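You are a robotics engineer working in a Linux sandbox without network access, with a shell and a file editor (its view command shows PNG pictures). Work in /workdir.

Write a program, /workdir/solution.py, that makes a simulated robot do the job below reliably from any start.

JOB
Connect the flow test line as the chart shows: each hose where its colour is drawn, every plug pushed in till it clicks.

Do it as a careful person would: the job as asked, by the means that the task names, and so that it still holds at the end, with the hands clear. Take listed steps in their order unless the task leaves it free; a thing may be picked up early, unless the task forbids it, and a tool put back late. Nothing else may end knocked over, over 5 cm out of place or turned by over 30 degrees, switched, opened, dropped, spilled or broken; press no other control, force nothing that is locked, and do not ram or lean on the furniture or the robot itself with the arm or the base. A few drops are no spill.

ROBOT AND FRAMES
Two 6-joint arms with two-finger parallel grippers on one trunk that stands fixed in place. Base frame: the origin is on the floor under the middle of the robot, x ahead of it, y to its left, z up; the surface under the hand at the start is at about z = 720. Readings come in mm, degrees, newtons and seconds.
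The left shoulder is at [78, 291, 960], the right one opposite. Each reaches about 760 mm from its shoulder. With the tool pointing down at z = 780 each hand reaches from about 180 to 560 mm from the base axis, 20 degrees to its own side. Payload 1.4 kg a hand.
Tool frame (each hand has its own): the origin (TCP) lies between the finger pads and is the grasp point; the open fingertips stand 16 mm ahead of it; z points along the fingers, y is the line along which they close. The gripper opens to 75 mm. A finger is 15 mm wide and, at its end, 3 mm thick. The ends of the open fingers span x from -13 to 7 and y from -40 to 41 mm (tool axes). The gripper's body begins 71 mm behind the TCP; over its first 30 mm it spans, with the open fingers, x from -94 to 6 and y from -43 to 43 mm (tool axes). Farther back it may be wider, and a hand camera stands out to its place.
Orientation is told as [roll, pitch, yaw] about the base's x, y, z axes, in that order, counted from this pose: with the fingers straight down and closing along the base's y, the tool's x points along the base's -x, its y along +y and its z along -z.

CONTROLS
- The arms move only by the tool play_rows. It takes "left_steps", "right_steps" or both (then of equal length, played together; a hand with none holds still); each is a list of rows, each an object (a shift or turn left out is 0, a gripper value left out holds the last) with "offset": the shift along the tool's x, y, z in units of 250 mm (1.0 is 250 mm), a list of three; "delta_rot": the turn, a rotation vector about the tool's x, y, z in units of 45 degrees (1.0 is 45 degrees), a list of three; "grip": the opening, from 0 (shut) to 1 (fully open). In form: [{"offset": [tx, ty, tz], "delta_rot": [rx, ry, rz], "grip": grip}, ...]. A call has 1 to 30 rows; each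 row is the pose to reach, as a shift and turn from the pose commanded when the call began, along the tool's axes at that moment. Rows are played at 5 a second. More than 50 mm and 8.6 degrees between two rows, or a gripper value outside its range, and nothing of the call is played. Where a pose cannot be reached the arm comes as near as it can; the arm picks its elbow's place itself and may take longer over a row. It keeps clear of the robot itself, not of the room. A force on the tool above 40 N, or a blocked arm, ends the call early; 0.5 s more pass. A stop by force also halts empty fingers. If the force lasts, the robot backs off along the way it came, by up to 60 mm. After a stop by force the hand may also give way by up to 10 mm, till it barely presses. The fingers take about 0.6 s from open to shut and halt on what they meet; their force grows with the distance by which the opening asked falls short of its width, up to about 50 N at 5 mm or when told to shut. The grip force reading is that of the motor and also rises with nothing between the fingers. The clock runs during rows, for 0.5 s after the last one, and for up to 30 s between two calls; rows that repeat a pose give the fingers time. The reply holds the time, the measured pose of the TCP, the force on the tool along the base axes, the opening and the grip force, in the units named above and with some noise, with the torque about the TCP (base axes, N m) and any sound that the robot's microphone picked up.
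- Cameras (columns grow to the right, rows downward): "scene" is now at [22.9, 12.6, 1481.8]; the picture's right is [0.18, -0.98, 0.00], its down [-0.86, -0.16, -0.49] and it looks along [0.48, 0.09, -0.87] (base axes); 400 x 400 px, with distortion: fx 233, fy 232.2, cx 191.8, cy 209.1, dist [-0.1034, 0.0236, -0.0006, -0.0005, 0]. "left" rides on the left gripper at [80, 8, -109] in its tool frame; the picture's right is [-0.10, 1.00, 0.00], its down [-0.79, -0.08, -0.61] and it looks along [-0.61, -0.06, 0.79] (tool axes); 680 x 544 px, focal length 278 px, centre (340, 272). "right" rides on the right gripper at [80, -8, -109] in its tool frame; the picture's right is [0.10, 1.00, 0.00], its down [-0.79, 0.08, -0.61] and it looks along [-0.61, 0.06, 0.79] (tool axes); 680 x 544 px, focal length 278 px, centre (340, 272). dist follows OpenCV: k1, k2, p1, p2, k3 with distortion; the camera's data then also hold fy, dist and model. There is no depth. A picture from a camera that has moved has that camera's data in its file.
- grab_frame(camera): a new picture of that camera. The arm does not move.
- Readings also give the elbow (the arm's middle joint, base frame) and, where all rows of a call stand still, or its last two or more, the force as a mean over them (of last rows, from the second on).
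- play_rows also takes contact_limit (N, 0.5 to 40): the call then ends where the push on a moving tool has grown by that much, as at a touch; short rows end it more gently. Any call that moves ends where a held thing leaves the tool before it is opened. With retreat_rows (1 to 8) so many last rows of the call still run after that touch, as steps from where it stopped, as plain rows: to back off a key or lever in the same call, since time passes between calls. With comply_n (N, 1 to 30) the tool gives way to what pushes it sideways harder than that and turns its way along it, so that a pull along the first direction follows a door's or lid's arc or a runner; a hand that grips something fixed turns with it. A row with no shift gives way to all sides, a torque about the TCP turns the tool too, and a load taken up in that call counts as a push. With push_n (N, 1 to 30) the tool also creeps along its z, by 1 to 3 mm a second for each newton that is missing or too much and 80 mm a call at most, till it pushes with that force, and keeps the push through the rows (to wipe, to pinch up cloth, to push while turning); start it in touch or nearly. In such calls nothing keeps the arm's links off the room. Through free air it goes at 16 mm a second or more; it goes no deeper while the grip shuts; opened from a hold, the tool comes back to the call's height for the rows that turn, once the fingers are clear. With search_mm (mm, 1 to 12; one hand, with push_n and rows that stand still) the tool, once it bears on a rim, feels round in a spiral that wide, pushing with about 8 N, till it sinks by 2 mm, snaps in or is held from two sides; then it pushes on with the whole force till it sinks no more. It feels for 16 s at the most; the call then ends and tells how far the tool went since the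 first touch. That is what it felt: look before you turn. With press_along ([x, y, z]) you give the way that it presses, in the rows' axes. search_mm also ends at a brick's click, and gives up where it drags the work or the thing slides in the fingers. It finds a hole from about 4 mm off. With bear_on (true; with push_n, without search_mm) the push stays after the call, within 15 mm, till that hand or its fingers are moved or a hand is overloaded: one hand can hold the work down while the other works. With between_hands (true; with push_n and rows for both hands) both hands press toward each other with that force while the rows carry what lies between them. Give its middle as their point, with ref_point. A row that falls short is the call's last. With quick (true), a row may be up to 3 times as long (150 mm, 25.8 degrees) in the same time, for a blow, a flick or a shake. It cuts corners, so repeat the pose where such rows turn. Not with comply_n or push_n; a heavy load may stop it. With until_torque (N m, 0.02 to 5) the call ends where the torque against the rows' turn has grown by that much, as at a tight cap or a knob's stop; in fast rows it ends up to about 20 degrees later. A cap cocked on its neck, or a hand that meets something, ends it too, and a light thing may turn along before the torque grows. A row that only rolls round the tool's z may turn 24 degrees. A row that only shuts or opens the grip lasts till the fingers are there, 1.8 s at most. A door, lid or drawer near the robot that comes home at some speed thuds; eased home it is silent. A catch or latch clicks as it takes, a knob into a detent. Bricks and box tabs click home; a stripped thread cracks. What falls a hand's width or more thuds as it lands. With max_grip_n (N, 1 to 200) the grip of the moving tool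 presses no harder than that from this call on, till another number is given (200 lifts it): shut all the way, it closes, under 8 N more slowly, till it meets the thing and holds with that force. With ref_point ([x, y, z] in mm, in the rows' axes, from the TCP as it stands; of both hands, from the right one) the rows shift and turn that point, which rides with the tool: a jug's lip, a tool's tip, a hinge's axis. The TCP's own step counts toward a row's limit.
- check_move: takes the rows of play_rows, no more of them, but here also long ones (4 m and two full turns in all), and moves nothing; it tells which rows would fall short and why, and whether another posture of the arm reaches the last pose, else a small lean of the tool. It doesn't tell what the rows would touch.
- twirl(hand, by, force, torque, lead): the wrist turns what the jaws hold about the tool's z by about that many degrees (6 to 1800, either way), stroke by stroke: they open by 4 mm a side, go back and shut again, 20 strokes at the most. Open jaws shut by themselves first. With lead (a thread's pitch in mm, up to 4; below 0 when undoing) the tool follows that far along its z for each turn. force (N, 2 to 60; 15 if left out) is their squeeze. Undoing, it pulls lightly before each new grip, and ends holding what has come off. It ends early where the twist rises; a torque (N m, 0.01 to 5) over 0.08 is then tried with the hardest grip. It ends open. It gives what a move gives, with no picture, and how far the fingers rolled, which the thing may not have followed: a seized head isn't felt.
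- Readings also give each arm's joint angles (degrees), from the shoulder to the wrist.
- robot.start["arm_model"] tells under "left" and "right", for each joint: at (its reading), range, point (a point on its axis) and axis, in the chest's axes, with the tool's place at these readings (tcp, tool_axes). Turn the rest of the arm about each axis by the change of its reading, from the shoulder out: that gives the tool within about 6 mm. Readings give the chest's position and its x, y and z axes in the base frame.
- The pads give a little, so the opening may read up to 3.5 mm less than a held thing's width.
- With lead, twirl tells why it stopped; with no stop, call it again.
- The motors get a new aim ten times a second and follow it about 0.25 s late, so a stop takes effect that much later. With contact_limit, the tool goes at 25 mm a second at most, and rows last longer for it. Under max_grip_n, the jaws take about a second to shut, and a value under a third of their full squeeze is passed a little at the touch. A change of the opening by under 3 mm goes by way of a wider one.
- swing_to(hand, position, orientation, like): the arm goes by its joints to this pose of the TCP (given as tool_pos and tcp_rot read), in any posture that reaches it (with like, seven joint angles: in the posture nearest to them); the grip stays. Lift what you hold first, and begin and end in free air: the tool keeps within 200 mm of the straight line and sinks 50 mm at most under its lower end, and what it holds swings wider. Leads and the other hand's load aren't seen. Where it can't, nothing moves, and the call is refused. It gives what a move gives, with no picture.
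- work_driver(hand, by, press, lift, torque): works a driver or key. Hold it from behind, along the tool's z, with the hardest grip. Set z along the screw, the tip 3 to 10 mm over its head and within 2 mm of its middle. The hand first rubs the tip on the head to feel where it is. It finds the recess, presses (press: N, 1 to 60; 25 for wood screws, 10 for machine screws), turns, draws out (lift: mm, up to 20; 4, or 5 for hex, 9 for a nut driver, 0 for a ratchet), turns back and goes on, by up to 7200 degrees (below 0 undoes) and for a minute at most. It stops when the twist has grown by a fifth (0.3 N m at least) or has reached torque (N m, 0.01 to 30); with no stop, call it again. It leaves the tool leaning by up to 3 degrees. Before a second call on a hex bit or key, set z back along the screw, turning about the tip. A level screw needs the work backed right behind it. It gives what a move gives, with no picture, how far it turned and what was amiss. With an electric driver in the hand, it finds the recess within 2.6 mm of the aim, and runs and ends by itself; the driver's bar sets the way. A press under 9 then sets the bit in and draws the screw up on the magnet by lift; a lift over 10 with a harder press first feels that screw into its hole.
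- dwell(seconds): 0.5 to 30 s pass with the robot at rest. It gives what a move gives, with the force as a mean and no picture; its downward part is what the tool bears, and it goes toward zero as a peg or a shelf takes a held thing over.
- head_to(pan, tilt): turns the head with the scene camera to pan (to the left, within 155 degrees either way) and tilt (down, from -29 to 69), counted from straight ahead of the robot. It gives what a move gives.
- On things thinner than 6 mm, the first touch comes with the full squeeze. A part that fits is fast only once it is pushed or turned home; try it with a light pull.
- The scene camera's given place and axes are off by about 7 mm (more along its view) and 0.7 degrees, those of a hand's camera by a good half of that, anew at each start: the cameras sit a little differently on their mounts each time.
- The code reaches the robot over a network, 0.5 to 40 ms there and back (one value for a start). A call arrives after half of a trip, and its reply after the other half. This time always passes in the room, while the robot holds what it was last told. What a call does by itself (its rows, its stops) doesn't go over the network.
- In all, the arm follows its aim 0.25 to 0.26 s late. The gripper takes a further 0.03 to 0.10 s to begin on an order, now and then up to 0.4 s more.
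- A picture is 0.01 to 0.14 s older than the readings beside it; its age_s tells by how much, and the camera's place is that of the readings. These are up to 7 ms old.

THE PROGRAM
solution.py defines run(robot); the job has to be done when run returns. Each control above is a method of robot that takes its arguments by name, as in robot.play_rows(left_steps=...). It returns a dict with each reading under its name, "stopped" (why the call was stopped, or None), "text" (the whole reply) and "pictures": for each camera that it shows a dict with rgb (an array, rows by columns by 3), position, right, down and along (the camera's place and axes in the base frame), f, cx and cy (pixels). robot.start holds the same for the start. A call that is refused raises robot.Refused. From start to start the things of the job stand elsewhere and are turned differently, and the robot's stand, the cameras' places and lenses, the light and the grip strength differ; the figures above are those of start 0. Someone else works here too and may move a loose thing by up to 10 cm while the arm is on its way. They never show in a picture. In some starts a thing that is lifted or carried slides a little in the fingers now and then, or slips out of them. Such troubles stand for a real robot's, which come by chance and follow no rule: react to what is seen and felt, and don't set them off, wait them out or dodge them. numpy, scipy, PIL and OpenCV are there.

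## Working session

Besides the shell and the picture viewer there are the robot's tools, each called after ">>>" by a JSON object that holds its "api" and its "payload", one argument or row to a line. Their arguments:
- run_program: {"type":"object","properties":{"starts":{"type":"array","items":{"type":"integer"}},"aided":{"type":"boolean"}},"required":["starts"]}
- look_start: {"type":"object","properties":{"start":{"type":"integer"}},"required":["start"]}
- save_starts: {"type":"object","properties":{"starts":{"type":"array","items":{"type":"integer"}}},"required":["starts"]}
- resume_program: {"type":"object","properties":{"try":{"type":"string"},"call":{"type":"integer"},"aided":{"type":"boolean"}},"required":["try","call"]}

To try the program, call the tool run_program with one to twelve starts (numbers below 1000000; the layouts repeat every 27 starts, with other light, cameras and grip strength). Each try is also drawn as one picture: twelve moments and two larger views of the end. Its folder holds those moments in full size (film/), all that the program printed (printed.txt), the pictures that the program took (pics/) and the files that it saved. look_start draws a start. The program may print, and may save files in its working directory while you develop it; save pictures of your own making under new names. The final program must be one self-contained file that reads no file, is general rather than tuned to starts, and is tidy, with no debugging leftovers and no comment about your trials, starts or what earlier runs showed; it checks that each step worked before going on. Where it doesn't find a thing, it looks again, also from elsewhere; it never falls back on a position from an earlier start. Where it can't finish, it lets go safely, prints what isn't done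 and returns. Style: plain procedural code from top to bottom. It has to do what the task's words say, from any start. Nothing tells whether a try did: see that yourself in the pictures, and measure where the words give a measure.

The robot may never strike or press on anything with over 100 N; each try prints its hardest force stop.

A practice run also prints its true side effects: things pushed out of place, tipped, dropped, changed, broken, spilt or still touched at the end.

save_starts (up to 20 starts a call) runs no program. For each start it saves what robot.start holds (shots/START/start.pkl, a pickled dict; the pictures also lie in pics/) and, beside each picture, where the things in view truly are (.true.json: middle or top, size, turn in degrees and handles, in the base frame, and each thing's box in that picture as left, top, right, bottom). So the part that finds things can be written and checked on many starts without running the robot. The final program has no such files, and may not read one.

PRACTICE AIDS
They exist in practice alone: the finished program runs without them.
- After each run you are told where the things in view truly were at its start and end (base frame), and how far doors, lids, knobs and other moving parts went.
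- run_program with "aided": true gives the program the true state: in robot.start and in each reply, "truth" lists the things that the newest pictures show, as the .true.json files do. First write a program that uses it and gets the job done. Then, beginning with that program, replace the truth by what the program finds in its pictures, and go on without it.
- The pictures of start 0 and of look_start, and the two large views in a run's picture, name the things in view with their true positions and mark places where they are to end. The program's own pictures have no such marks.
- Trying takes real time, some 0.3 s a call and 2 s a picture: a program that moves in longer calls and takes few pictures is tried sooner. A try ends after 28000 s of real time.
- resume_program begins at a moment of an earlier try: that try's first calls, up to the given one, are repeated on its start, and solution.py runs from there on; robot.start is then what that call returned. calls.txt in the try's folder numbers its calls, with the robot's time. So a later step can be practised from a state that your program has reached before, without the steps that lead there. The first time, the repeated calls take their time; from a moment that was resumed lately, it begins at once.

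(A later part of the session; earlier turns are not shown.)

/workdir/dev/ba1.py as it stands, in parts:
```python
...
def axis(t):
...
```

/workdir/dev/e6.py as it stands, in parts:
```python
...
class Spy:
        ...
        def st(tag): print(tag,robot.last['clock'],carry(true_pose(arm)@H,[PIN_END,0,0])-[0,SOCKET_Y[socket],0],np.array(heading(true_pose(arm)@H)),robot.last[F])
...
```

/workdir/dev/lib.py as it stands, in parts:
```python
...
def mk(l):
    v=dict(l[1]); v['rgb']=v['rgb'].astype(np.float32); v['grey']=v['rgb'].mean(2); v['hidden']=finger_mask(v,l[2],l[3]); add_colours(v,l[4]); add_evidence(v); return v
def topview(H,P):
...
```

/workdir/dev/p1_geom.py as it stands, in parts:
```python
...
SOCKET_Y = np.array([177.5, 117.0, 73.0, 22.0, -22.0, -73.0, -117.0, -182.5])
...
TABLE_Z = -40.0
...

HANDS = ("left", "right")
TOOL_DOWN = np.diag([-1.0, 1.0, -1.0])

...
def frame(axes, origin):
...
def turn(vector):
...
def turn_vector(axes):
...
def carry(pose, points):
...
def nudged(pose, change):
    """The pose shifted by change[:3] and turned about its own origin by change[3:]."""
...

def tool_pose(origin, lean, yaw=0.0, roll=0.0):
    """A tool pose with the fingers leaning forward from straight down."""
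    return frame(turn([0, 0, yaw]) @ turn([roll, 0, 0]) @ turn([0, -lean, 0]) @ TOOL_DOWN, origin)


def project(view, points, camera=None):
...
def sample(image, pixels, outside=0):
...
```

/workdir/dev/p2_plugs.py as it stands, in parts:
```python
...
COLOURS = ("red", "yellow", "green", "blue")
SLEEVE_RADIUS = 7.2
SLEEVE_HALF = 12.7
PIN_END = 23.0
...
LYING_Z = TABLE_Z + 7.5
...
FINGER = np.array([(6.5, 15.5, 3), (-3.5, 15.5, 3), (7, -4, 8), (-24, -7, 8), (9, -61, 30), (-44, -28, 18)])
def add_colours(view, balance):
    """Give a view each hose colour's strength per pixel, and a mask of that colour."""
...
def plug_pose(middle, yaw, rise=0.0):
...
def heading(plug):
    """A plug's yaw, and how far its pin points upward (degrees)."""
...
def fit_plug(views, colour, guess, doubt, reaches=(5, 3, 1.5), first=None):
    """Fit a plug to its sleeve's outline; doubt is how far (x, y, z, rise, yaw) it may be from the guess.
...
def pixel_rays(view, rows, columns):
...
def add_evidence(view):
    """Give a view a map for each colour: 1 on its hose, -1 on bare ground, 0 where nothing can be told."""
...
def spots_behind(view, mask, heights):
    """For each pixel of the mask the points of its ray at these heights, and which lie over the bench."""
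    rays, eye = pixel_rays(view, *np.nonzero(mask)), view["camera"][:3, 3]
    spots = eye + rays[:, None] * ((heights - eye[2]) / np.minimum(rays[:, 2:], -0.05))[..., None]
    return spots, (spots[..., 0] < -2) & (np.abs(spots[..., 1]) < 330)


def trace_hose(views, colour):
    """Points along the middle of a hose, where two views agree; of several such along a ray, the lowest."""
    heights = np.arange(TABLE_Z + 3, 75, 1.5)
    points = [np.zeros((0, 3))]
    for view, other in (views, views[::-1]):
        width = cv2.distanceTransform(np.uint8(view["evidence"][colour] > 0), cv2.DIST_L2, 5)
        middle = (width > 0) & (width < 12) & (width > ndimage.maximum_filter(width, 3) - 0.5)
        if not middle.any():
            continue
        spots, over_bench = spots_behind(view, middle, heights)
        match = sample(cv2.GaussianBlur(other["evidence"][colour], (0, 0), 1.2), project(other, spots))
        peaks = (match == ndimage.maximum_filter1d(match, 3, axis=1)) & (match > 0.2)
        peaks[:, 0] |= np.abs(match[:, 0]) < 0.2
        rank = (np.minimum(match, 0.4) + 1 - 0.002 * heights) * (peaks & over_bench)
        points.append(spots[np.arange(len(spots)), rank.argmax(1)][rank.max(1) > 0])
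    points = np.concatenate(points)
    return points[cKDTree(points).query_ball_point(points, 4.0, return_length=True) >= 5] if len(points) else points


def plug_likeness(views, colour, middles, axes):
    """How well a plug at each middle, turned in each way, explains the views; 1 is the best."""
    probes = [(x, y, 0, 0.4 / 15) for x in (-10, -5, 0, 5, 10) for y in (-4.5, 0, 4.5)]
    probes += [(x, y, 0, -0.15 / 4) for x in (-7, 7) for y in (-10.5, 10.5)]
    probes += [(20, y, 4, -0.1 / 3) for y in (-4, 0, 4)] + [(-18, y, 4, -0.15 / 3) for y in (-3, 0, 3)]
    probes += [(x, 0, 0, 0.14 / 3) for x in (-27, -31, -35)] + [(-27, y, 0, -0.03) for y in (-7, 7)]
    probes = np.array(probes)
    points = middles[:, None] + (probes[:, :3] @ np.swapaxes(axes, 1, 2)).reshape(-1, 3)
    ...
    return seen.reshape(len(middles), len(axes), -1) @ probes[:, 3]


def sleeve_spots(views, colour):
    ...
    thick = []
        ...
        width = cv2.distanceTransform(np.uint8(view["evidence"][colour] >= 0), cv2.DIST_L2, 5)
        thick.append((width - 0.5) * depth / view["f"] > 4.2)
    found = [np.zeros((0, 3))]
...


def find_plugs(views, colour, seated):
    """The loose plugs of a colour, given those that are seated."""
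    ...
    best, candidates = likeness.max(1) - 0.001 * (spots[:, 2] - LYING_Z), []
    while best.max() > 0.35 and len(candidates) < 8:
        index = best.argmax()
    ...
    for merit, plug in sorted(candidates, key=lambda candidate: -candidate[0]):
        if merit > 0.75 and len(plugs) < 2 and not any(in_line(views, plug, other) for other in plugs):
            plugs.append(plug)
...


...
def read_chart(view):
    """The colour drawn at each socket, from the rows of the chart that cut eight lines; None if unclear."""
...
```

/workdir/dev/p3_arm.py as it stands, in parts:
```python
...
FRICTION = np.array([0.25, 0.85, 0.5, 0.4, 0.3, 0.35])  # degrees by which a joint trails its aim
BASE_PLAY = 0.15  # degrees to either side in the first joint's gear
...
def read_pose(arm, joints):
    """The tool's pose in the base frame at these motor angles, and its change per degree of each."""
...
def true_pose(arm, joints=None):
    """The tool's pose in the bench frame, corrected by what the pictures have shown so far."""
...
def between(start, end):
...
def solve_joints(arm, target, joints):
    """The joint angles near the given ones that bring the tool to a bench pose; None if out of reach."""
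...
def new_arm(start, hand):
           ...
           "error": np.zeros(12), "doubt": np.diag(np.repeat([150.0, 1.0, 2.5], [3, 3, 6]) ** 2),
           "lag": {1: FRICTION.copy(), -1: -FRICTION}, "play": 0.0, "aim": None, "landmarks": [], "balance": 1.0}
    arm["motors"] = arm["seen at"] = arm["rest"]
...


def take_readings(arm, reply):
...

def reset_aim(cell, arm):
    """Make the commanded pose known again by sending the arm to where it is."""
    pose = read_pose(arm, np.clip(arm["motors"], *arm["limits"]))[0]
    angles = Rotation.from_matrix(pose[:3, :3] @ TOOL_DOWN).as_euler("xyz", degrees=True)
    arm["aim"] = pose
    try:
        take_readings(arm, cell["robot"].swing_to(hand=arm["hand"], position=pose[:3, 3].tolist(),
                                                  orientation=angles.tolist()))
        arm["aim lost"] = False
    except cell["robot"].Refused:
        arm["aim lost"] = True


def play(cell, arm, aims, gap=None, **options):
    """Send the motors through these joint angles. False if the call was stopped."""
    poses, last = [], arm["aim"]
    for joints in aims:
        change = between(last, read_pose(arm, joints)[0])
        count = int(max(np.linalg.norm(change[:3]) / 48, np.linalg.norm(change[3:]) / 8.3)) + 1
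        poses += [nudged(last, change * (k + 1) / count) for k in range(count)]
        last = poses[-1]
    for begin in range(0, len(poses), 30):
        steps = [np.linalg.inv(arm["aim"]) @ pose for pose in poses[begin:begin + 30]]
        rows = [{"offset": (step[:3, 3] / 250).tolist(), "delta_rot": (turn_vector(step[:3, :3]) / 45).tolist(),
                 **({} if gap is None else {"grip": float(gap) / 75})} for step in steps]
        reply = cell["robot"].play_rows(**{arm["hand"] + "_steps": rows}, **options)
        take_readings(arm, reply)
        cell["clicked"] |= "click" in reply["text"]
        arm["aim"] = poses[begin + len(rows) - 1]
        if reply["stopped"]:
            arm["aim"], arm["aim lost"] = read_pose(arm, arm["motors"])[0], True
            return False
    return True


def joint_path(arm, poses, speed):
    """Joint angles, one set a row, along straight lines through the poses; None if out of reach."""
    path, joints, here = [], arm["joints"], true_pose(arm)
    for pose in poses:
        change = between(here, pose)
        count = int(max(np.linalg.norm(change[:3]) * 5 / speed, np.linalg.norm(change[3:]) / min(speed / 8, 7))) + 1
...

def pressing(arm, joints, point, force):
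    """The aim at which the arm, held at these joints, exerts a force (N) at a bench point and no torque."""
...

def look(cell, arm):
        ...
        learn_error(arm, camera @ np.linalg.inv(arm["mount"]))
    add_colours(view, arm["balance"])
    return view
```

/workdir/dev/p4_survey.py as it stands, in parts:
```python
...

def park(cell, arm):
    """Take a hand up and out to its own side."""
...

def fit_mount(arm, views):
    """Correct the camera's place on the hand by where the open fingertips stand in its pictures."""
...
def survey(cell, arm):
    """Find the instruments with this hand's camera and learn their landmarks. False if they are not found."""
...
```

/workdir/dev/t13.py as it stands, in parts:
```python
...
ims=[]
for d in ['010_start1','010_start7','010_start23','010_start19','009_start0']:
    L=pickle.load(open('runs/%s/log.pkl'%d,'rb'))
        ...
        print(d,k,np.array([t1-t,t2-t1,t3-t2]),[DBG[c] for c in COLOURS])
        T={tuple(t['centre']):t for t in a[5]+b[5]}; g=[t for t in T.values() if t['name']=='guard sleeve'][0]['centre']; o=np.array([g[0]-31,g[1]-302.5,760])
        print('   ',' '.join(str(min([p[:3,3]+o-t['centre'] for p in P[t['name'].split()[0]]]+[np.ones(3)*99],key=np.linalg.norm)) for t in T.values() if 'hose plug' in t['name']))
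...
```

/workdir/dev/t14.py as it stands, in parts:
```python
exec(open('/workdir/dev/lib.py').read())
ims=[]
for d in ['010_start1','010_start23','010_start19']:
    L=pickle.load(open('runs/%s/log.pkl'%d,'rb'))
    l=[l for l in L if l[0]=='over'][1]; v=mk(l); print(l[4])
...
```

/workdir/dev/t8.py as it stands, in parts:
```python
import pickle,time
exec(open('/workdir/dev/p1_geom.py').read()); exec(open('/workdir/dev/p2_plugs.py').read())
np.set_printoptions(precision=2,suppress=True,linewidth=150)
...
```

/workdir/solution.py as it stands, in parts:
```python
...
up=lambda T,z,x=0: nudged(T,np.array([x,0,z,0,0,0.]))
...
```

View /workdir/pics/m.png

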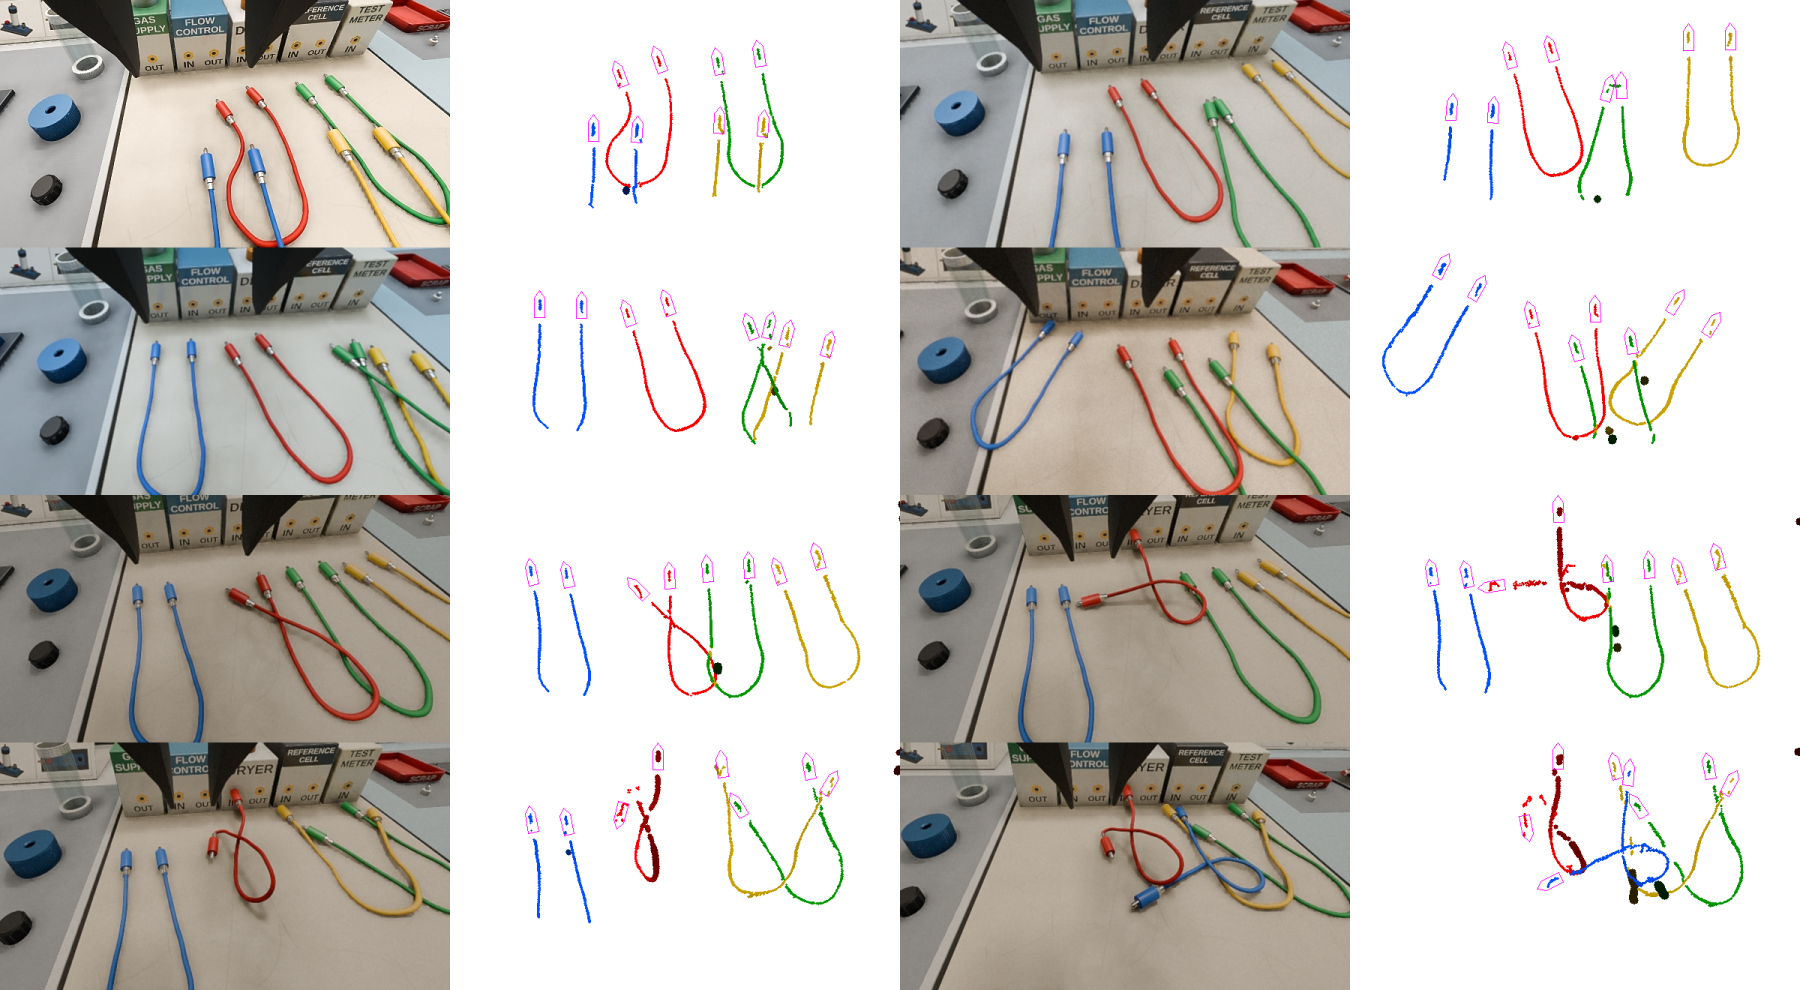

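```bash
cd /workdir; python3 - <<'E'
s=open('dev/p2_plugs.py').read()
a=s.index('def trace_hose'); b=s.index('def plug_likeness')
s=s[:a]+'''def trace_hose(views, colour):
    """Points along the middle of a hose, where two views agree; of several such along a ray, the lowest."""
    heights = np.arange(TABLE_Z + 3, 75, 1.5)
    traces = []
    for view, other in (views, views[::-1]):
        width = cv2.distanceTransform(np.uint8(view["evidence"][colour] > 0), cv2.DIST_L2, 5)
        middle = (width > 0) & (width < 12) & (width > ndimage.maximum_filter(width, 3) - 0.5)
        if not middle.any():
            return np.zeros((0, 3))
        spots, over_bench = spots_behind(view, middle, heights)
        match = sample(cv2.GaussianBlur(other["evidence"][colour], (0, 0), 1.2), project(other, spots))
        peaks = (match == ndimage.maximum_filter1d(match, 3, axis=1)) & (match > 0.2)
        peaks[:, 0] |= np.abs(match[:, 0]) < 0.2
        rank = (np.minimum(match, 0.4) + 1 - 0.002 * heights) * (peaks & over_bench)
        traces.append(spots[np.arange(len(spots)), rank.argmax(1)][rank.max(1) > 0])
    points = np.concatenate([trace[(trace[:, 2] < LYING_Z) | (cKDTree(other).query(trace)[0] < 5)]
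                             for trace, other in (traces, traces[::-1])])
    return points[cKDTree(points).query(points, 8)[0][:, -1] < 6]


'''+s[b:]
s=s.replace('/ view["f"] > 4.2)','/ view["f"] > 3.8)').replace("len(candidates) < 8","len(candidates) < 12").replace("merit > 0.75","merit > 0.95")
s=s.replace('''    rays, eye = pixel_rays(view, *np.nonzero(mask)), view["camera"][:3, 3]
''','''    rays, eye = pixel_rays(view, *np.nonzero(mask))[:30000], view["camera"][:3, 3]
''')
open('dev/p2_plugs.py','w').write(s)

s=open('dev/p3_arm.py').read()
s=s.replace('"lag": {1: FRICTION.copy(), -1: -FRICTION}, "play": 0.0, "aim": None,','"way": np.zeros(6), "trim": np.zeros(6), "play": 0.0, "aim": None,')
a=s.index('def reset_aim'); b=s.index('def pressing')
s=s[:a]+'''def reset_aim(cell, arm):
    """Make the commanded pose known again by sending the arm to where it is."""
    pose = read_pose(arm, np.clip(arm["motors"], *arm["limits"]))[0]
    angles = Rotation.from_matrix(pose[:3, :3] @ TOOL_DOWN).as_euler("xyz", degrees=True)
    arm["aim"], arm["trim"] = pose, np.zeros(6)
    try:
        take_readings(arm, cell["robot"].swing_to(hand=arm["hand"], position=pose[:3, 3].tolist(),
                                                  orientation=angles.tolist()))
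        arm["aim lost"] = False
    except cell["robot"].Refused:
        arm["aim lost"] = True


def play_poses(cell, arm, poses, gap=None):
    """Command these poses (base frame), one a row. False if the call was stopped."""
    for begin in range(0, len(poses), 30):
        steps = [np.linalg.inv(arm["aim"]) @ pose for pose in poses[begin:begin + 30]]
        rows = [{"offset": (step[:3, 3] / 250).tolist(), "delta_rot": (turn_vector(step[:3, :3]) / 45).tolist(),
                 **({} if gap is None else {"grip": float(gap) / 75})} for step in steps]
        reply = cell["robot"].play_rows(**{arm["hand"] + "_steps": rows})
        take_readings(arm, reply)
        cell["clicked"] |= any(sound in str(reply.get("heard")) for sound in ("snap", "click"))
        arm["aim"] = poses[begin + len(rows) - 1]
        if reply["stopped"] or "short" in reply["text"]:
            reset_aim(cell, arm)
            return False
    return True


def play(cell, arm, aims, gap=None):
    """Send the motors through these joint angles. False if the call was stopped."""
    poses, last = [], arm["aim"]
    for joints in aims:
        change = between(last, read_pose(arm, joints)[0])
        count = int(max(np.linalg.norm(change[:3]) / 48, np.linalg.norm(change[3:]) / 8.3)) + 1
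        poses += [nudged(last, change * (k + 1) / count) for k in range(count)]
        last = poses[-1]
    return play_poses(cell, arm, poses, gap)


def joint_path(arm, poses, speed):
    """Joint angles, one set a row, along straight lines through the poses; None if out of reach."""
    path, joints, here = [], arm["joints"], true_pose(arm)
    for pose in poses:
        change = between(here, pose)
        count = int(max(np.linalg.norm(change[:3]) * 5 / speed, np.linalg.norm(change[3:]) / min(speed / 8, 7))) + 1
        for k in range(count):
            joints = solve_joints(arm, nudged(here, change * (k + 1) / count), joints)
            if joints is None:
                return None
            path.append(joints)
        here = pose
    return path


def follow(cell, arm, path, gap=None):
    """Drive along a joint path, leading each joint by its friction. False if the arm did not get there."""
    if arm["aim lost"]:
        reset_aim(cell, arm)
    aims, farthest, way = [], arm["joints"], arm["way"]
    for joints in path:
        way = np.where(np.abs(joints - farthest) > 0.1, np.sign(joints - farthest), way)
        farthest = np.where((joints - farthest) * way > 0, joints, farthest)
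        aims.append(joints + way * (FRICTION + np.eye(6)[0] * BASE_PLAY) + arm["trim"])
    arm["way"] = way
    if not play(cell, arm, aims, gap):
        return False
    if np.abs(path[-1] - arm["joints"]).max() > 3:
        reset_aim(cell, arm)
        return False
    return True


def move(cell, arm, poses, speed=180.0, gap=None):
    """Take the tool through bench poses at a speed in mm a second. False if it did not get there."""
    path = joint_path(arm, poses, speed)
    arm["trim"] = np.zeros(6)
    return path is not None and follow(cell, arm, path + path[-1:], gap)


def creep(cell, arm, poses, speed=25.0):
    """A short, exact move; what it misses its end by trims the next one. False if it did not get there."""
    path = joint_path(arm, poses, speed)
    if path is None or not follow(cell, arm, path):
        return False
    arm["trim"] = np.clip(arm["trim"] + 0.5 * (path[-1] - arm["joints"]), -1.5, 1.5)
    return True


def set_gap(cell, arm, gap):
    """Open or shut the fingers with the arm's aim left as it is."""
    return play_poses(cell, arm, [arm["aim"]] * 2, gap) or play_poses(cell, arm, [arm["aim"]] * 2, gap)


'''+s[b:]
s=s.replace('''    add_colours(view, arm["balance"])
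''','''    add_colours(view, arm["balance"])
    add_evidence(view)
''')
open('dev/p3_arm.py','w').write(s)

s=open('dev/p1_geom.py').read()
s=s.replace('''def tool_pose(origin''','''def shifted(pose, shift):
    return frame(pose[:3, :3], pose[:3, 3] + shift)


def raised(pose, height):
    """The pose lifted to this height, if it lies lower."""
    return shifted(pose, [0, 0, max(height - pose[2, 3], 0)])


def tool_pose(origin''')
s=s.replace('HANDS = ("left", "right")','HANDS = ("left", "right")\nSIDE = {"left": 1, "right": -1}')
open('dev/p1_geom.py','w').write(s)

s=open('dev/p4_survey.py').read()
a=s.index('def park'); b=s.index('def fit_mount')
s=s[:a]+'''def travel(cell, arm, pose, gap=None):
    """Take an empty hand up clear of the hoses, and on to a pose in free air."""
    for _ in range(2):
        here = true_pose(arm)
        if move(cell, arm, [raised(here, 70), pose] if here[2, 3] < 60 else [pose], 220, gap):
            return True
    move(cell, arm, [raised(true_pose(arm), 120)], 100, gap)
    joints = solve_joints(arm, pose, arm["rest"])
    return joints is not None and follow(cell, arm, list(np.linspace(arm["joints"], joints, 25)), gap)


def park(cell, arm):
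    """Take a hand up and out to its own side."""
    side = SIDE[arm["hand"]]
    return travel(cell, arm, tool_pose(np.array([300.0, 400.0 * side, 990.0]) + arm["error"][:3], 15, 10 * side))


'''+s[b:]
s+='''

def find_chart(cell):
    """Read the chart, from further places if need be; None if it cannot be read."""
    for place, lean in (([-70, 0, 270], 64), ([-100, 0, 290], 68), ([-50, 0, 250], 70)):
        for arm in cell["arms"]:
            travel(cell, arm, tool_pose(place, lean), 0)
            chart = read_chart(look(cell, arm))
            if chart:
                return chart
            park(cell, arm)
    return None


def seated_pose(socket):
    return plug_pose([-SLEEVE_HALF, SOCKET_Y[socket], 0], 0)


def look_over(cell, variant):
    """Look at the bench with both hands. Returns the loose plugs and what lies about; None if unsure."""
    x, y, z, lean = ((-170, 0, 150, 15), (-185, 35, 190, 6), (-140, -35, 135, 24))[variant % 3]
    for arm in cell["arms"]:
        travel(cell, arm, tool_pose([x, y + 120 * SIDE[arm["hand"]], z], lean))
    views = [look(cell, arm) for arm in cell["arms"]]
    if not all(view["placed"] for view in views):
        return None
    loose, things = [], [np.zeros((0, 5))]
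    for number, colour in enumerate(COLOURS):
        seated = []
        for socket in [socket for socket in cell["seated"] if cell["chart"][socket] == colour]:
            plug = seated_pose(socket)
            if plug_likeness(views, colour, plug[None, :3, 3], plug[None, :3, :3])[0, 0] > 0.2:
                seated.append(plug)
            else:
                cell["seated"].remove(socket)
        plugs = find_plugs(views, colour, seated)
        loose += [(colour, plug) for plug in plugs]
        hose = trace_hose(views, colour)
        for plug in plugs + seated:
            hose = hose[np.any(np.abs(carry(np.linalg.inv(plug), hose)) > (20, 8, 12), axis=1)]
            things.append([(*carry(plug, [x, 0, 0]), radius, number)
                           for x, radius in ((-18, 5), (-7, 7.5), (0, 7.5), (7, 7.5), (19, 3))])
        things.append(np.column_stack([hose, np.full((len(hose), 2), (3, number))]))
    return loose, np.concatenate(things)
'''
open('dev/p4_survey.py','w').write(s)
E
cat > dev/p5_plan.py <<'E'


# ---------------------------------------------------------------- choosing what to do next

PLUG_LEAN = 42  # the lean at which the fingers' front edges stand clear of the instruments
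HAND_POINTS = np.array([(x, y * side, z) for side in (1, -1) for x, y, z in (
    (-3.5, 15, 15.5), (-24, 20, -7), (-44, 30, -28), (-74, 36, -48), (-94, 50, -58), (-94, 50, -100),
    (9, 50, -58), (9, 50, -100), (97, 22, -103), (97, 22, -133), (-85, 40, -190))])
HAND_BALLS = np.array([(80, 0, -120, 24), (-44, 0, -165, 52), (-44, 0, -235, 52)])
ROBOT_BEAM = ((-200, -500, 805), (160, 500, 890))


def is_clear(arm, joints, at_socket):
    """Whether the hand stays off the instruments, the table, the next benches' things and the robot."""
    x, y, z = carry(true_pose(arm, joints), HAND_POINTS).T
    if np.any((x > -3) & (z < 112)) and not at_socket:
        return False
    if np.any((np.abs(y) > 262) & (z < TABLE_Z + 48)) or np.any(z[4:] < TABLE_Z + 6):
        return False
    balls = carry(read_pose(arm, joints)[0], HAND_BALLS[:, :3])
    off_beam = np.linalg.norm(balls - np.clip(balls, *ROBOT_BEAM), axis=1) > HAND_BALLS[:, 3]
    in_range = np.all((joints > arm["limits"][0] + 4) & (joints < arm["limits"][1] - 4)) and joints[2] > 25
    return off_beam.all() and in_range and np.all(balls[:, 1] * SIDE[arm["hand"]] > -230)


def grip_pose(lean, corner, low, flip=0):
    """The tool's pose in a plug's frame, with the fingers' lowest corner at x = corner, low under the axis."""
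    tool = tool_pose([corner, 0, -low], lean, flip)
    return shifted(tool, -tool[:3, :3] @ (FINGER[0, 0], 0, FINGER[0, 1]))


def things_about(things, colour, plug):
    """The places (plug frame) and radii of what lies near a plug, but for itself and the start of its hose."""
    x, y, z = carry(np.linalg.inv(plug), things[:, :3]).T
    own = (things[:, 4] == COLOURS.index(colour)) & (x < 20) & (np.hypot(y, z) < np.where(x < -20, -0.35 * x, 1))
    inside = (np.abs(x) < SLEEVE_HALF + 4) & (np.hypot(y, z) < SLEEVE_RADIUS)
    return np.column_stack([x, y, z, things[:, 3]])[~own & ~inside & (np.hypot(x, y) < 130)]


def finger_room(about, middle, low):
    """For fingers at x = middle: the cost of what they may pinch, their opening and their shift aside."""
    x, y, z, radius = about[(np.abs(about[:, 0] - middle) < 8 + about[:, 3] / 2) & (about[:, 2] < 13)].T
    cost, faces = 0.0, []
    for side in (1, -1):
        near = (y * side > 0) & (z + radius > -low - 3)
        faces.append(np.clip(np.min(y[near] * side - radius[near] - 5, initial=99), 9.5, 14))
        weights = np.clip((z + radius + low) / 2, 0.5, 5)
        cost += np.max(weights[near] * np.clip((15 - y[near] * side) / 4, 0, 1), initial=0) + (14 - faces[-1]) / 9
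    return cost, faces[0] + faces[1], (faces[0] - faces[1]) / 2


def ways_past(about, plug):
    """The shifts from a plug to where it can be come at and lifted past overhanging hoses, with their costs."""
    ways = []
    for dx, dy in [(0, 0)] + [(dx, dy) for dx in (20, 0, -20, -40, -60) for dy in (0, 18, -18, 36, -36) if dx or dy]:
        x, y, z = (about[:, :3] - (dx, dy, 0)).T
        over_plug = np.sum((z > 5) & (x > -18) & (x < 29) & (np.abs(y) < np.where(x < 8, 20, 12)))
        over_hose = np.sum((z > 1) & (x > -70) & (x <= -18) & (np.abs(y) < 8))
        cost = 4 * min(over_plug / 4, 1) + 0.6 * min(over_hose / 4, 1) + np.hypot(dx, dy) / 30
        ways.append((cost, plug[:3, :3] @ (dx, dy, 0) * (1, 1, 0)))
    return sorted(ways, key=lambda way: way[0])[:3]


def way_in(job):
    """The poses down to the grasp: high, hovering, just over the sleeve beside it and above it, and at it."""
    grasp = job["plug"] @ shifted(job["grip"], [0, job["aside"], 0])
    entry = shifted(grasp, job["entry"])
    hover = shifted(entry, [0, 0, 38])
    return [raised(hover, job["height"] + 25), hover, shifted(entry, [0, 0, 16]), shifted(grasp, [0, 0, 16]), grasp]


def way_out(job, tool, held):
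    """The poses that take a held plug out from under other hoses, up and over to its spot."""
    slid = shifted(tool, job["entry"] + (0, 0, 4))
    end = job["spot"] @ np.linalg.inv(held)
    above = shifted(end, [0 if job["socket"] is None else -20, 0, 0])
    return [slid, raised(slid, job["height"]), raised(above, job["height"]), end]


def can_do(job):
    poses = way_in(job)
    if not job["started"]:
        poses += way_out(job, poses[-1], np.linalg.inv(job["grip"]))
    path = joint_path(job["arm"], poses, 150)
    if path is None or not all(is_clear(job["arm"], joints, job["started"]) for joints in path):
        return False
    if job["socket"] is None:
        return True
    home = solve_joints(job["arm"], shifted(seated_pose(job["socket"]), [8, 0, 0]) @ job["grip"], path[-1])
    return home is not None and is_clear(job["arm"], home, True)


def order_cost(cell, loose, colour, plug, socket):
    """How awkward it makes the rest of the work to take this plug to this socket now."""
    ends = SOCKET_Y[[drawn == colour for drawn in cell["chart"]]]
    others = np.array([other[:2, 3] for name, other in loose if name != colour]).reshape(-1, 2)
    covered = (others[:, 0] > -185) & (others[:, 1] > ends.min() - 15) & (others[:, 1] < ends.max() + 15)
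    cost = 0.5 * covered.sum() + abs(plug[1, 3] - SOCKET_Y[socket]) / 300
    for name, other in loose:
        if name == colour and other is not plug:
            drag = np.hypot(other[0, 3], other[1, 3] - SOCKET_Y[socket]) - 230
            passes = (other[1, 3] - plug[1, 3]) * (other[1, 3] - SOCKET_Y[socket]) < 0
            cost += 1.5 + max(drag, 0) / 60 + 0.7 * passes + 0.7 * (abs(other[1, 3] - SOCKET_Y[socket]) < 25)
    return cost


def free_spots(cell, things, colour, plug):
    """Places to lay a plug down where it is easy to take up, the best first."""
    others = things[things[:, 4] != COLOURS.index(colour)]
    others = np.concatenate([others, things[(things[:, 3] > 3) & (np.linalg.norm(things[:, :3] - plug[:3, 3], axis=1) > 20)]])
    anchors = [SOCKET_Y[socket] for socket in cell["seated"] if cell["chart"][socket] == colour]
    nearest = 350 + max(arm["error"][0] for arm in cell["arms"])
    spots = []
    for yaw in (0, 25, -25, 55, -55, 80, -80):
        row = []
        for x in np.arange(-65, max(nearest, -170), -15):
            for y in np.arange(-180, 181, 15):
                spot = plug_pose([x, y, LYING_Z + 2], yaw)
                room = np.linalg.norm(carry(spot, np.outer([-20, -5, 15], [1, 0, 0]))[:, None, :2] - others[:, :2], axis=2)
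                way = np.linalg.norm(spot[:2, 3] - plug[:2, 3])
                cost = max(32 - room.min(initial=99), 0) / 6 + way / 100 + max(25 - way, 0) / 20
                cost += abs(yaw - np.clip(heading(plug)[0], -10, 10)) / 40 + sum(max(abs(y - a) - 150, 0) / 20 for a in anchors)
                row.append((cost, spot))
        spots += sorted(row, key=lambda spot: spot[0])[:9:2]
    return [spot for _, spot in sorted(spots, key=lambda spot: spot[0])]


def choose_job(cell, loose, things):
    """The best thing to do now: a plug into its socket, or else to a better place. None if nothing is possible."""
    grips = [(PLUG_LEAN, -6, 5, 0, True)]
    grips += [(lean, corner + flip / 18, 2.5, flip, False)
              for lean in (15, 30, 42, 0, -12) for corner in (-5, 2, -12, -23) for flip in (0, 180)]
    height = np.clip(np.max(things[np.abs(things[:, 1]) < 230, 2], initial=0) + 32, 35, 100)
    jobs = []
    for colour, plug in loose:
        about = things_about(things, colour, plug)
        ways = ways_past(about, plug)
        sockets = [socket for socket, drawn in enumerate(cell["chart"]) if drawn == colour and socket not in cell["seated"]]
        for lean, corner, low, flip, direct in grips:
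            crowding, gap, aside = finger_room(about, corner if direct else corner + 5 - flip / 18, low)
            failures = sum(1 + (kind == (lean, corner, flip)) for place, was_direct, kind in cell["tried"]
                           if was_direct == direct and np.linalg.norm(place - plug[:3, 3]) < 20)
            cost = crowding + 1.2 * failures + abs(heading(plug)[0]) / 120
            cost += 0 if direct else 6 + abs(lean - 15) / 40 + abs(corner + 5 - flip / 18) / 15
            for socket in sockets if direct else [None]:
                started = direct and np.linalg.norm(plug[:3, 3] - seated_pose(socket)[:3, 3]) < 10
                goal = SOCKET_Y[socket] if direct else plug[1, 3]
                order = order_cost(cell, loose, colour, plug, socket) - 4 * started if direct else 0
                for arm in cell["arms"]:
                    across = -SIDE[arm["hand"]] * ((plug[1, 3] + 2 * goal) / 3 - arm["error"][1]) / 600
                    for way_cost, entry in ways:
                        jobs.append({"cost": cost + order + across + way_cost, "arm": arm, "colour": colour,
                                     "plug": plug, "grip": grip_pose(lean, corner, low, flip), "gap": gap,
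                                     "aside": aside, "entry": entry, "height": height, "socket": socket,
                                     "started": started, "kind": (lean, corner, flip)})
    spots = {}
    for job in sorted(jobs, key=lambda job: job["cost"]):
        path = joint_path(job["arm"], way_in(job), 250)
        if path is None or not all(is_clear(job["arm"], joints, job["started"]) for joints in path):
            continue
        if job["socket"] is not None:
            choices = [shifted(seated_pose(job["socket"]), [-26, 0, 0])]
        else:
            if id(job["plug"]) not in spots:
                spots[id(job["plug"])] = free_spots(cell, things, job["colour"], job["plug"])
            choices = spots[id(job["plug"])]
        for spot in choices:
            if can_do({**job, "spot": spot}):
                return {**job, "spot": spot}
    return None
E
cat > dev/p6_work.py <<'E'


# ---------------------------------------------------------------- the work

def pick_up(cell, job):
    """Come down on the job's plug and grip it. Returns its pose in the tool's frame; None if that failed."""
    arm, colour = job["arm"], job["colour"]
    if not move(cell, arm, way_in(job)[:2], gap=job["gap"]):
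        return None
    view = look(cell, arm)
    doubt = np.array([2, 3, 0.7, 2, 5]) * (1 if view["placed"] else 2)
    plug, shares = fit_plug([view], colour, job["plug"], doubt)
    if shares[0] > 0.4:
        job["plug"] = plug
    sleeve = carry(job["plug"], [[(x, y, 0) for x in (-8, 0, 8) for y in (-4, 0, 4)]])
    note("hover", view["placed"], shares, between(plug, job["plug"]), np.mean(sample(view["evidence"][colour], project(view, sleeve + (0, 0, 4)))))
    if np.mean(sample(view["evidence"][colour], project(view, sleeve + (0, 0, 4)))) < 0.15:
        return None
    poses = way_in(job)
    for stage in (poses[2:4], poses[4:]):
        if not creep(cell, arm, stage, 45):
            return None
        if np.linalg.norm(between(true_pose(arm), stage[-1])[:3]) > 2:
            creep(cell, arm, stage[-1:])
        note("down", between(true_pose(arm), stage[-1]))
    set_gap(cell, arm, 0)
    note("gap", arm["gap"])
    if not (12 < arm["gap"] < 15.5 if job["socket"] is not None else arm["gap"] > 3):
        return None
    held = np.linalg.inv(true_pose(arm)) @ job["plug"]
    lean = np.degrees(np.arctan2(held[2, 0], -held[0, 0]))
    return frame(tool_pose([0, 0, 0], lean)[:3, :3].T @ turn([job["kind"][2], 0, 0]), held[:3, 3] * (1, 0, 1))


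def carry_over(cell, job, held):
    """Take the held plug to the job's spot, in short legs in case a hose catches. False if it did not get there."""
    arm = job["arm"]
    slid, lifted, above, end = way_out(job, true_pose(arm), held)
    change = between(lifted, above)
    count = int(np.linalg.norm(change[:3]) / 110) + 1
    legs = [[slid, lifted]] + [[nudged(lifted, change * (k + 1) / count)] for k in range(count)] + [[end]]
    return all(move(cell, arm, leg, 110) and arm["gap"] > 3 for leg in legs)


def see_held(cell, arm, colour, held):
    """Where the plug now sits between the fingers; None if it is not seen there."""
    view = {**look(cell, arm), "camera": arm["mount"]}
    firsts = [held @ plug_pose([0, 0, z], 0, rise) for z in (0, -4, 4) for rise in (0, -14, 14)]
    fits = [fit_plug([view], colour, held, np.array([2.5, 1, 3, 7, 1.5]), (3, 2, 1.2), first) for first in firsts]
    plug, shares = max(fits, key=lambda fit: fit[1][0] - 0.01 * np.linalg.norm(between(held, fit[0])))
    note("held", between(np.eye(4), np.linalg.inv(held) @ plug), shares)
    return plug if shares[0] > 0.3 else None


def pin_place(arm, held, socket):
    """How deep the pin is in the socket, and how far it is off to the left and above."""
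    return carry(true_pose(arm) @ held, [PIN_END, 0, 0]) - (0, SOCKET_Y[socket], 0)


def push(cell, arm, socket, forces, ahead=0.0):
    """Push along the socket's axis with these forces (N), one after the other."""
    joints = solve_joints(arm, shifted(true_pose(arm), [ahead, 0, 0]), arm["joints"])
    joints = arm["joints"] if joints is None else joints
    point = np.array([0, SOCKET_Y[socket], 0])
    return play(cell, arm, [pressing(arm, joints, point, np.array([force, 0.0, 0.0])) for force in forces])


def enter_socket(cell, arm, held, socket):
    """Line the pin up and bring it in till it meets resistance. False if it could not be lined up."""
    def advance(depth):
        return creep(cell, arm, [plug_pose([depth - PIN_END, SOCKET_Y[socket], 0], 0) @ np.linalg.inv(held)])

    for depth in (-10, -6, -4.5, -3, -2, -1):
        if not advance(depth):
            return False
        note("  line", depth, pin_place(arm, held, socket))
        if depth > -10 and np.linalg.norm(pin_place(arm, held, socket)[1:]) < 1:
            break
    for depth in (0, 3, 6, 9):
        if not advance(depth):
            return False
        note("  in", depth, pin_place(arm, held, socket))
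        if pin_place(arm, held, socket)[0] < depth - 2.5:
            break
    return np.linalg.norm(pin_place(arm, held, socket)[1:]) < 4


def push_home(cell, arm, held, socket):
    """Push ever harder till the plug clicks, then try it with a light pull. True if it is fast."""
    cell["clicked"] = False
    push(cell, arm, socket, [1, 2, 3, 4, 5, 6], 2)
    for force in (13, 23, 27, 31):
        note("  push", force, pin_place(arm, held, socket))
        if np.linalg.norm(pin_place(arm, held, socket)[1:]) > 4.5:
            push(cell, arm, socket, [0])
            return False
        push(cell, arm, socket, [*np.arange(force, 6, -2.5)[::-1], force, *np.arange(force, 6, -4), 4], 1)
        if cell["clicked"]:
            break
    depth = pin_place(arm, held, socket)[0]
    push(cell, arm, socket, [0, -2, -4] if cell["clicked"] else [0, -3, -6, -8, -8, -4])
    fast = pin_place(arm, held, socket)[0] > depth - 7
    note("  pull", cell["clicked"], depth, pin_place(arm, held, socket))
    push(cell, arm, socket, [0])
    return fast and (cell["clicked"] or depth > 10.5)


def let_go(cell, arm, held=None):
    """Open the fingers and draw back; a plug that is still held in the air is first laid on the table."""
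    if held is not None and arm["gap"] > 3:
        plug = true_pose(arm) @ held
        back = shifted(true_pose(arm), [min(-70 - plug[0, 3], 0), 0, 0])
        move(cell, arm, [back], 50) and move(cell, arm, [shifted(back, [0, 0, LYING_Z + 5 - plug[2, 3]])], 80)
    set_gap(cell, arm, max(arm["gap"], 25))
    move(cell, arm, [shifted(true_pose(arm), [-6, 0, 30])], 80)


def do_job(cell, job):
    """Carry out a job and let go. True if it worked."""
    arm, socket = job["arm"], job["socket"]
    held = pick_up(cell, job)
    if held is None or not (job["started"] or carry_over(cell, job, held)):
        let_go(cell, arm, held)
        return False
    if socket is None:
        let_go(cell, arm)
        return True
    fast = job["started"] and push_home(cell, arm, held, socket)
    for attempt in range(0 if job["started"] else 3):
        seen = see_held(cell, arm, job["colour"], held)
        if seen is None:
            break
        fast = enter_socket(cell, arm, seen, socket) and push_home(cell, arm, seen, socket)
        if fast or arm["gap"] < 3:
            break
        move(cell, arm, [shifted(true_pose(arm), [-12, 0, 0]), job["spot"] @ np.linalg.inv(seen)], 40)
        if pin_place(arm, seen, socket)[0] > -2:
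            break
    if fast:
        cell["seated"].add(socket)
    let_go(cell, arm, None if fast or job["started"] or pin_place(arm, held, socket)[0] > -2 else held)
    return fast


def connect_line(cell):
    """Plug by plug, till the pictures show all eight seated or nothing more can be done."""
    vain = 0
    for _ in range(45):
        seen = look_over(cell, vain)
        if seen is not None and len(cell["seated"]) == len(SOCKET_Y):
            return
        job = None if seen is None else choose_job(cell, *seen)
        if job is None:
            vain += 1
            if vain > 5:
                return
            continue
        vain = 0
        for arm in cell["arms"]:
            if arm is not job["arm"]:
                park(cell, arm)
        cell["tried"].append((job["plug"][:3, 3], job["socket"] is not None, job["kind"]))
        do_job(cell, job)
        cell["arms"].sort(key=lambda arm: arm is not job["arm"])


def run(robot):
    arms = [new_arm(robot.start, hand) for hand in HANDS]
    cell = {"robot": robot, "arms": arms, "chart": None, "seated": set(), "tried": [], "clicked": False}
    for arm in arms:
        reset_aim(cell, arm)
    park(cell, arms[0])
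    found = survey(cell, arms[1])
    park(cell, arms[1])
    if found and survey(cell, arms[0]):
        cell["chart"] = find_chart(cell)
    if cell["chart"]:
        for arm in arms:
            set_gap(cell, arm, 25)
        connect_line(cell)
    for arm in arms:
        park(cell, arm)
    if not cell["chart"]:
        print("Not done: the instruments or their chart were not found, so no hose is connected.")
    for socket, colour in enumerate(cell["chart"] or ()):
        if socket not in cell["seated"]:
            print(f"Not done: the {colour} plug is not seated in socket {socket + 1} from the left.")
E
cat > dev/dbg.py <<'E'


import pickle, traceback
LOG=[]; NOTES=open('notes.txt','w'); SPY=[None]
def note(*a):
    with np.printoptions(precision=1,suppress=True,linewidth=200):
        print('%5.0f'%SPY[0].clock,*[(np.round(x,2).tolist() if isinstance(x,(float,list)) else x) for x in a],file=NOTES,flush=True)
class Spy:
    def __init__(s,r): s.r=r; s.start=r.start; s.Refused=r.Refused; s.truth=None; s.last=None; s.clock=0; s.n=0
    def __getattr__(s,n):
        def f(**k):
            s.n+=1
            try: r=getattr(s.r,n)(**k)
            except s.Refused as e: note('!! refused',n,str(e)); raise
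            if n=='grab_frame': s.truth=r.get('truth')
            else: s.last=r; s.clock=r.get('clock',s.clock)
            x=[l for l in r['text'].split('\n') if not l.startswith(('clock','left_','right_','chest','head pan','left joints','right joints','stops so'))]
            if x and n!='grab_frame': note('!!',n,'; '.join(x))
            return r
        return f
_look,_follow,_do_job,_choose,_run,_see=look,follow,do_job,choose_job,run,see_held
def look(cell,arm):
    pre=true_pose(arm); v=_look(cell,arm); tag=traceback.extract_stack()[-2].name
    note('pic',len(LOG),tag,arm['hand'],v.get('dbg'),between(pre,true_pose(arm))[:3])
    LOG.append((tag,{k:(cv2.imencode('.png',v[k].astype(np.uint8))[1] if k=='rgb' else v[k]) for k in ('rgb','camera','f','centre','placed')},arm['mount'],arm['gap'],arm['balance'],cell['robot'].truth)); return v
MOVES=[]; STATES=[]; HELD=[]
def follow(cell,arm,path,gap=None):
    q0=arm['joints']; w0=arm['way']; ok=_follow(cell,arm,path,gap); st=traceback.extract_stack()
    MOVES.append((st[-2].name,st[-3].name,arm['hand'],q0,np.array(path),w0,arm['way'],arm['trim'],arm['joints'],arm['motors']))
    if not ok: note('!! follow failed',st[-3].name,path[-1]-arm['joints'])
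    return ok
def choose_job(cell,loose,things):
    STATES.append(pickle.dumps((len(LOG),{k:v for k,v in cell.items() if k!='robot'},loose,things)))
    job=_choose(cell,loose,things)
    note('SCENE',len(STATES)-1,'call',SPY[0].n,'seated',tuple(sorted(cell['seated'])),' '.join('%s(%d,%d,%d;%d,%d)'%(c[0],*p[:3,3],*heading(p)) for c,p in loose))
    return job
def see_held(cell,arm,colour,held):
    r=_see(cell,arm,colour,held); HELD.append((len(LOG)-1,colour,held,r))
    if r is not None and cell['robot'].truth:
        Q=true_pose(arm)@r; g=[t for t in sum([l[5] for l in LOG],[]) if t['name']=='guard sleeve'][0]['centre']; o=np.array([g[0]-31,g[1]-302.5,760])
        t=min([t for t in cell['robot'].truth if 'hose plug' in t['name']],key=lambda t:np.linalg.norm(t['centre']-o-Q[:3,3]),default=None)
        if t: note('   vs truth',Q[:3,3]-(t['centre']-o),heading(Q)[1]-(t['tilt']-90))
    return r
def do_job(cell,job):
    d='%s %s->%s %s cost %.1f gap %d entry %d,%d h %d'%(job['arm']['hand'],job['colour'],job['socket'] if job['socket'] is not None else '(%d,%d;%d)'%(*job['spot'][:2,3],heading(job['spot'])[0]),job['kind'],job['cost'],job['gap'],*job['entry'][:2],job['height'])
    note('JOB',d,job['plug'][:3,3]); ok=_do_job(cell,job); note('RESULT',ok); RES.append('%s%s%s'%(job['colour'][0],'m' if job['socket'] is None else job['socket'],'' if ok else '!')); return ok
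RES=[]
def run(robot):
    SPY[0]=Spy(robot)
    try: _run(SPY[0])
    finally: pickle.dump((LOG,MOVES,STATES,HELD),open('log.pkl','wb')); print(' '.join(RES))
E
cat > dev/build.sh <<'E'
cd /workdir; cat dev/p1_geom.py dev/p2_plugs.py dev/p3_arm.py dev/p4_survey.py dev/p5_plan.py dev/p6_work.py dev/dbg.py > solution.py; python3 -m py_compile solution.py; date
E
python3 - <<'E'
s=open('/workdir/dev/lib.py').read()
s=s.replace("v=dict(l[1]); v['rgb']=v['rgb'].astype(np.float32)","v=dict(l[1]); v['rgb']=img(l).astype(np.float32)")
s+='''
def img(l): return l[1]['rgb'] if l[1]['rgb'].ndim==3 else cv2.imdecode(l[1]['rgb'],1)
def note(*a): print(*a)
'''
open('/workdir/dev/lib.py','w').write(s)
E
cat > dev/t15.py <<'E'
exec(open('/workdir/dev/lib.py').read())
for d in ['010_start1','010_start7','010_start23','010_start19','009_start0']:
    L=pickle.load(open('runs/%s/log.pkl'%d,'rb')); st=pickle.load(open('shots/%s/start.pkl'%d[9:],'rb'))
    O=[l for l in L if l[0]=='over']
    for k,(a,b) in enumerate(zip(O[::2],O[1::2])):
        if np.linalg.norm(a[1]['camera'][:3,3]-b[1]['camera'][:3,3])<50 or k==7: continue
        V=[mk(a),mk(b)]; g=[t for t in a[5]+b[5] if t['name']=='guard sleeve'][0]['centre']; o=np.array([g[0]-31,g[1]-302.5,760])
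        arms=[new_arm(st,h) for h in HANDS]
        for arm in arms: arm['error'][:3]=-o
        def travel(cell,arm,pose,gap=None): arm['joints']=solve_joints(arm,pose,arm['rest'])
        def look(cell,arm): return dict(V[HANDS.index(arm['hand'])],placed=True)
        cell=dict(arms=arms,chart=('red','yellow','blue','red','yellow','blue','green','green'),seated={3} if k else set(),tried=[])
        loose,things=look_over(cell,0); print(d,k,cell['seated'])
        for sub in [loose]+[[l] for l in loose]:
            t=time.time(); job=choose_job(cell,sub,things); c,p=sub[0]
            if job is None: print('   none',c,p[:3,3],np.array(heading(p)),round(time.time()-t,1)); continue
            if len(sub)>1 or job['cost']>2: print('   %s %s->%s %s cost %.1f gap %d entry %d,%d h %d'%(job['arm']['hand'],job['colour'],job['socket'] if job['socket'] is not None else '(%d,%d;%d)'%(*job['spot'][:2,3],heading(job['spot'])[0]),job['kind'],job['cost'],job['gap'],*job['entry'][:2],job['height']),job['plug'][:3,3],np.array(heading(job['plug'])),round(time.time()-t,1))
arm=arms[0]
for y in range(-200,301,100): print(y,solve_joints(arm,tool_pose(np.array([500,y,765])-o,42),arm['joints']))
E
python3 dev/t15.py
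```

```text
010_start1 0 set()
   right green->6 (42, -6, 0) cost 2.0 gap 28 entry 0,0 h 35 [ -65.9 -112.5  -32.3] [10.1 -1.4] 0.1
   right yellow->(-110,-30;0) (15, -12.0, 0) cost 8.5 gap 23 entry 0,0 h 35 [-155.1  -59.2  -32.3] [-2.9 -0.2] 0.3
   right yellow->(-110,-165;0) (15, -12.0, 0) cost 6.9 gap 23 entry 0,0 h 35 [-159.5 -117.3  -31.4] [-5.7 -4.6] 0.3
   left blue->(-110,120;0) (15, -5.0, 0) cost 5.8 gap 28 entry 0,0 h 35 [-165.6  108.1  -32.5] [ 0.2 -0.1] 0.3
   left blue->(-95,120;0) (15, -5.0, 0) cost 6.4 gap 23 entry 0,0 h 35 [-167.2   50.5  -31.6] [-2.6 -3.8] 0.3
010_start7 0 set()
   right green->6 (42, -6, 0) cost 2.5 gap 23 entry 0,0 h 47 [-108.6  -62.3  -32.4] [ 2.5 -1.2] 0.1
010_start23 0 set()
   left blue->2 (42, -6, 0) cost 2.6 gap 28 entry 0,0 h 35 [-71.5 124.5 -31.6] [-0.1 -1.6] 0.1
010_start19 0 set()
   left red->3 (42, -6, 0) cost 2.6 gap 28 entry 0,0 h 59 [-76.5 -27.2 -32.2] [1.8 0.1] 0.1
   right green->6 (42, -6, 0) cost 2.2 gap 23 entry 0,0 h 59 [-118.8  -74.9  -32.1] [ 9.7 -2.1] 0.0
   none blue [-18.6 178.5 -32.2] [-29.1  -0.4] 3.9
009_start0 0 set()
   left red->3 (42, -6, 0) cost 2.4 gap 28 entry 0,0 h 35 [-101.9    7.4  -31.3] [1.8 4.9] 0.1
009_start0 1 {3}
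   left blue->2 (42, -6, 0) cost 2.0 gap 28 entry 0,0 h 35 [-99.9 143.7 -32.1] [11.9 -1.8] 0.1
   left red->(-110,75;55) (15, 5.0, 180) cost 6.5 gap 28 entry 0,0 h 35 [-111.3  106.4  -31.7] [98.7 -3.4] 1.0
009_start0 6 {3}
   right green->6 (42, -6, 0) cost 2.9 gap 23 entry 0,0 h 40 [-77.1 -85.6 -31.6] [32.  -3.6] 0.2
   left red->(-65,90;80) (30, 5.0, 180) cost 8.1 gap 28 entry 4,17 h 40 [-83.1  71.9 -32.8] [165.8   1. ] 1.3
   right yellow->(-65,-150;0) (42, -12.0, 0) cost 9.2 gap 23 entry 0,0 h 40 [ -47.9 -205.   -30.4] [-29.5  -3.5] 2.5
   left yellow->(-65,-45;0) (42, -23.0, 0) cost 8.5 gap 28 entry 2,-17 h 40 [-23.5 -62.9 -31.5] [ 6.9 -0.9] 0.8
   right green->(-65,-135;0) (42, -23.0, 0) cost 8.3 gap 23 entry 0,0 h 40 [ -26.4 -178.9  -30.5] [10.7 -2.6] 3.4
009_start0 8 {3}
   right green->6 (42, -6, 0) cost 2.6 gap 26 entry 10,-14 h 41 [-77.6 -85.4 -31.4] [34. -2.] 0.3
   left red->(-110,90;55) (15, 5.0, 180) cost 7.3 gap 28 entry 0,0 h 41 [-100.    65.4  -32.5] [-169.2    1.7] 1.0
   right yellow->(-65,-150;0) (42, -23.0, 0) cost 10.1 gap 23 entry 0,0 h 41 [ -47.5 -205.5  -30.7] [-29.5  -5.4] 3.4
   left yellow->(-65,-30;0) (42, -12.0, 0) cost 8.3 gap 23 entry 0,0 h 41 [-25.8 -54.3 -31.9] [12.8  0.8] 2.6
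   right green->(-65,-135;0) (42, -23.0, 0) cost 8.3 gap 23 entry 0,0 h 41 [ -25.7 -179.3  -31.1] [10.7 -2.9] 3.4
   left blue->(-80,-30;0) (42, -12.0, 0) cost 9.3 gap 23 entry 0,0 h 41 [-34.6 -71.7 -30.4] [-5.3 -6. ] 2.5
-200 None
-100 [ 47.9  66.7  56.2  26.  119.8  39.5]
0 [ 39.7  50.5  89.4   5.4 115.3  31.7]
100 [ 29.   41.1 109.2  -8.5 108.9  22.4]
200 [ 15.5  35.6 120.9 -17.5 100.3  11.6]
300 [  0.   33.8 124.9 -20.7  90.    0. ]
```

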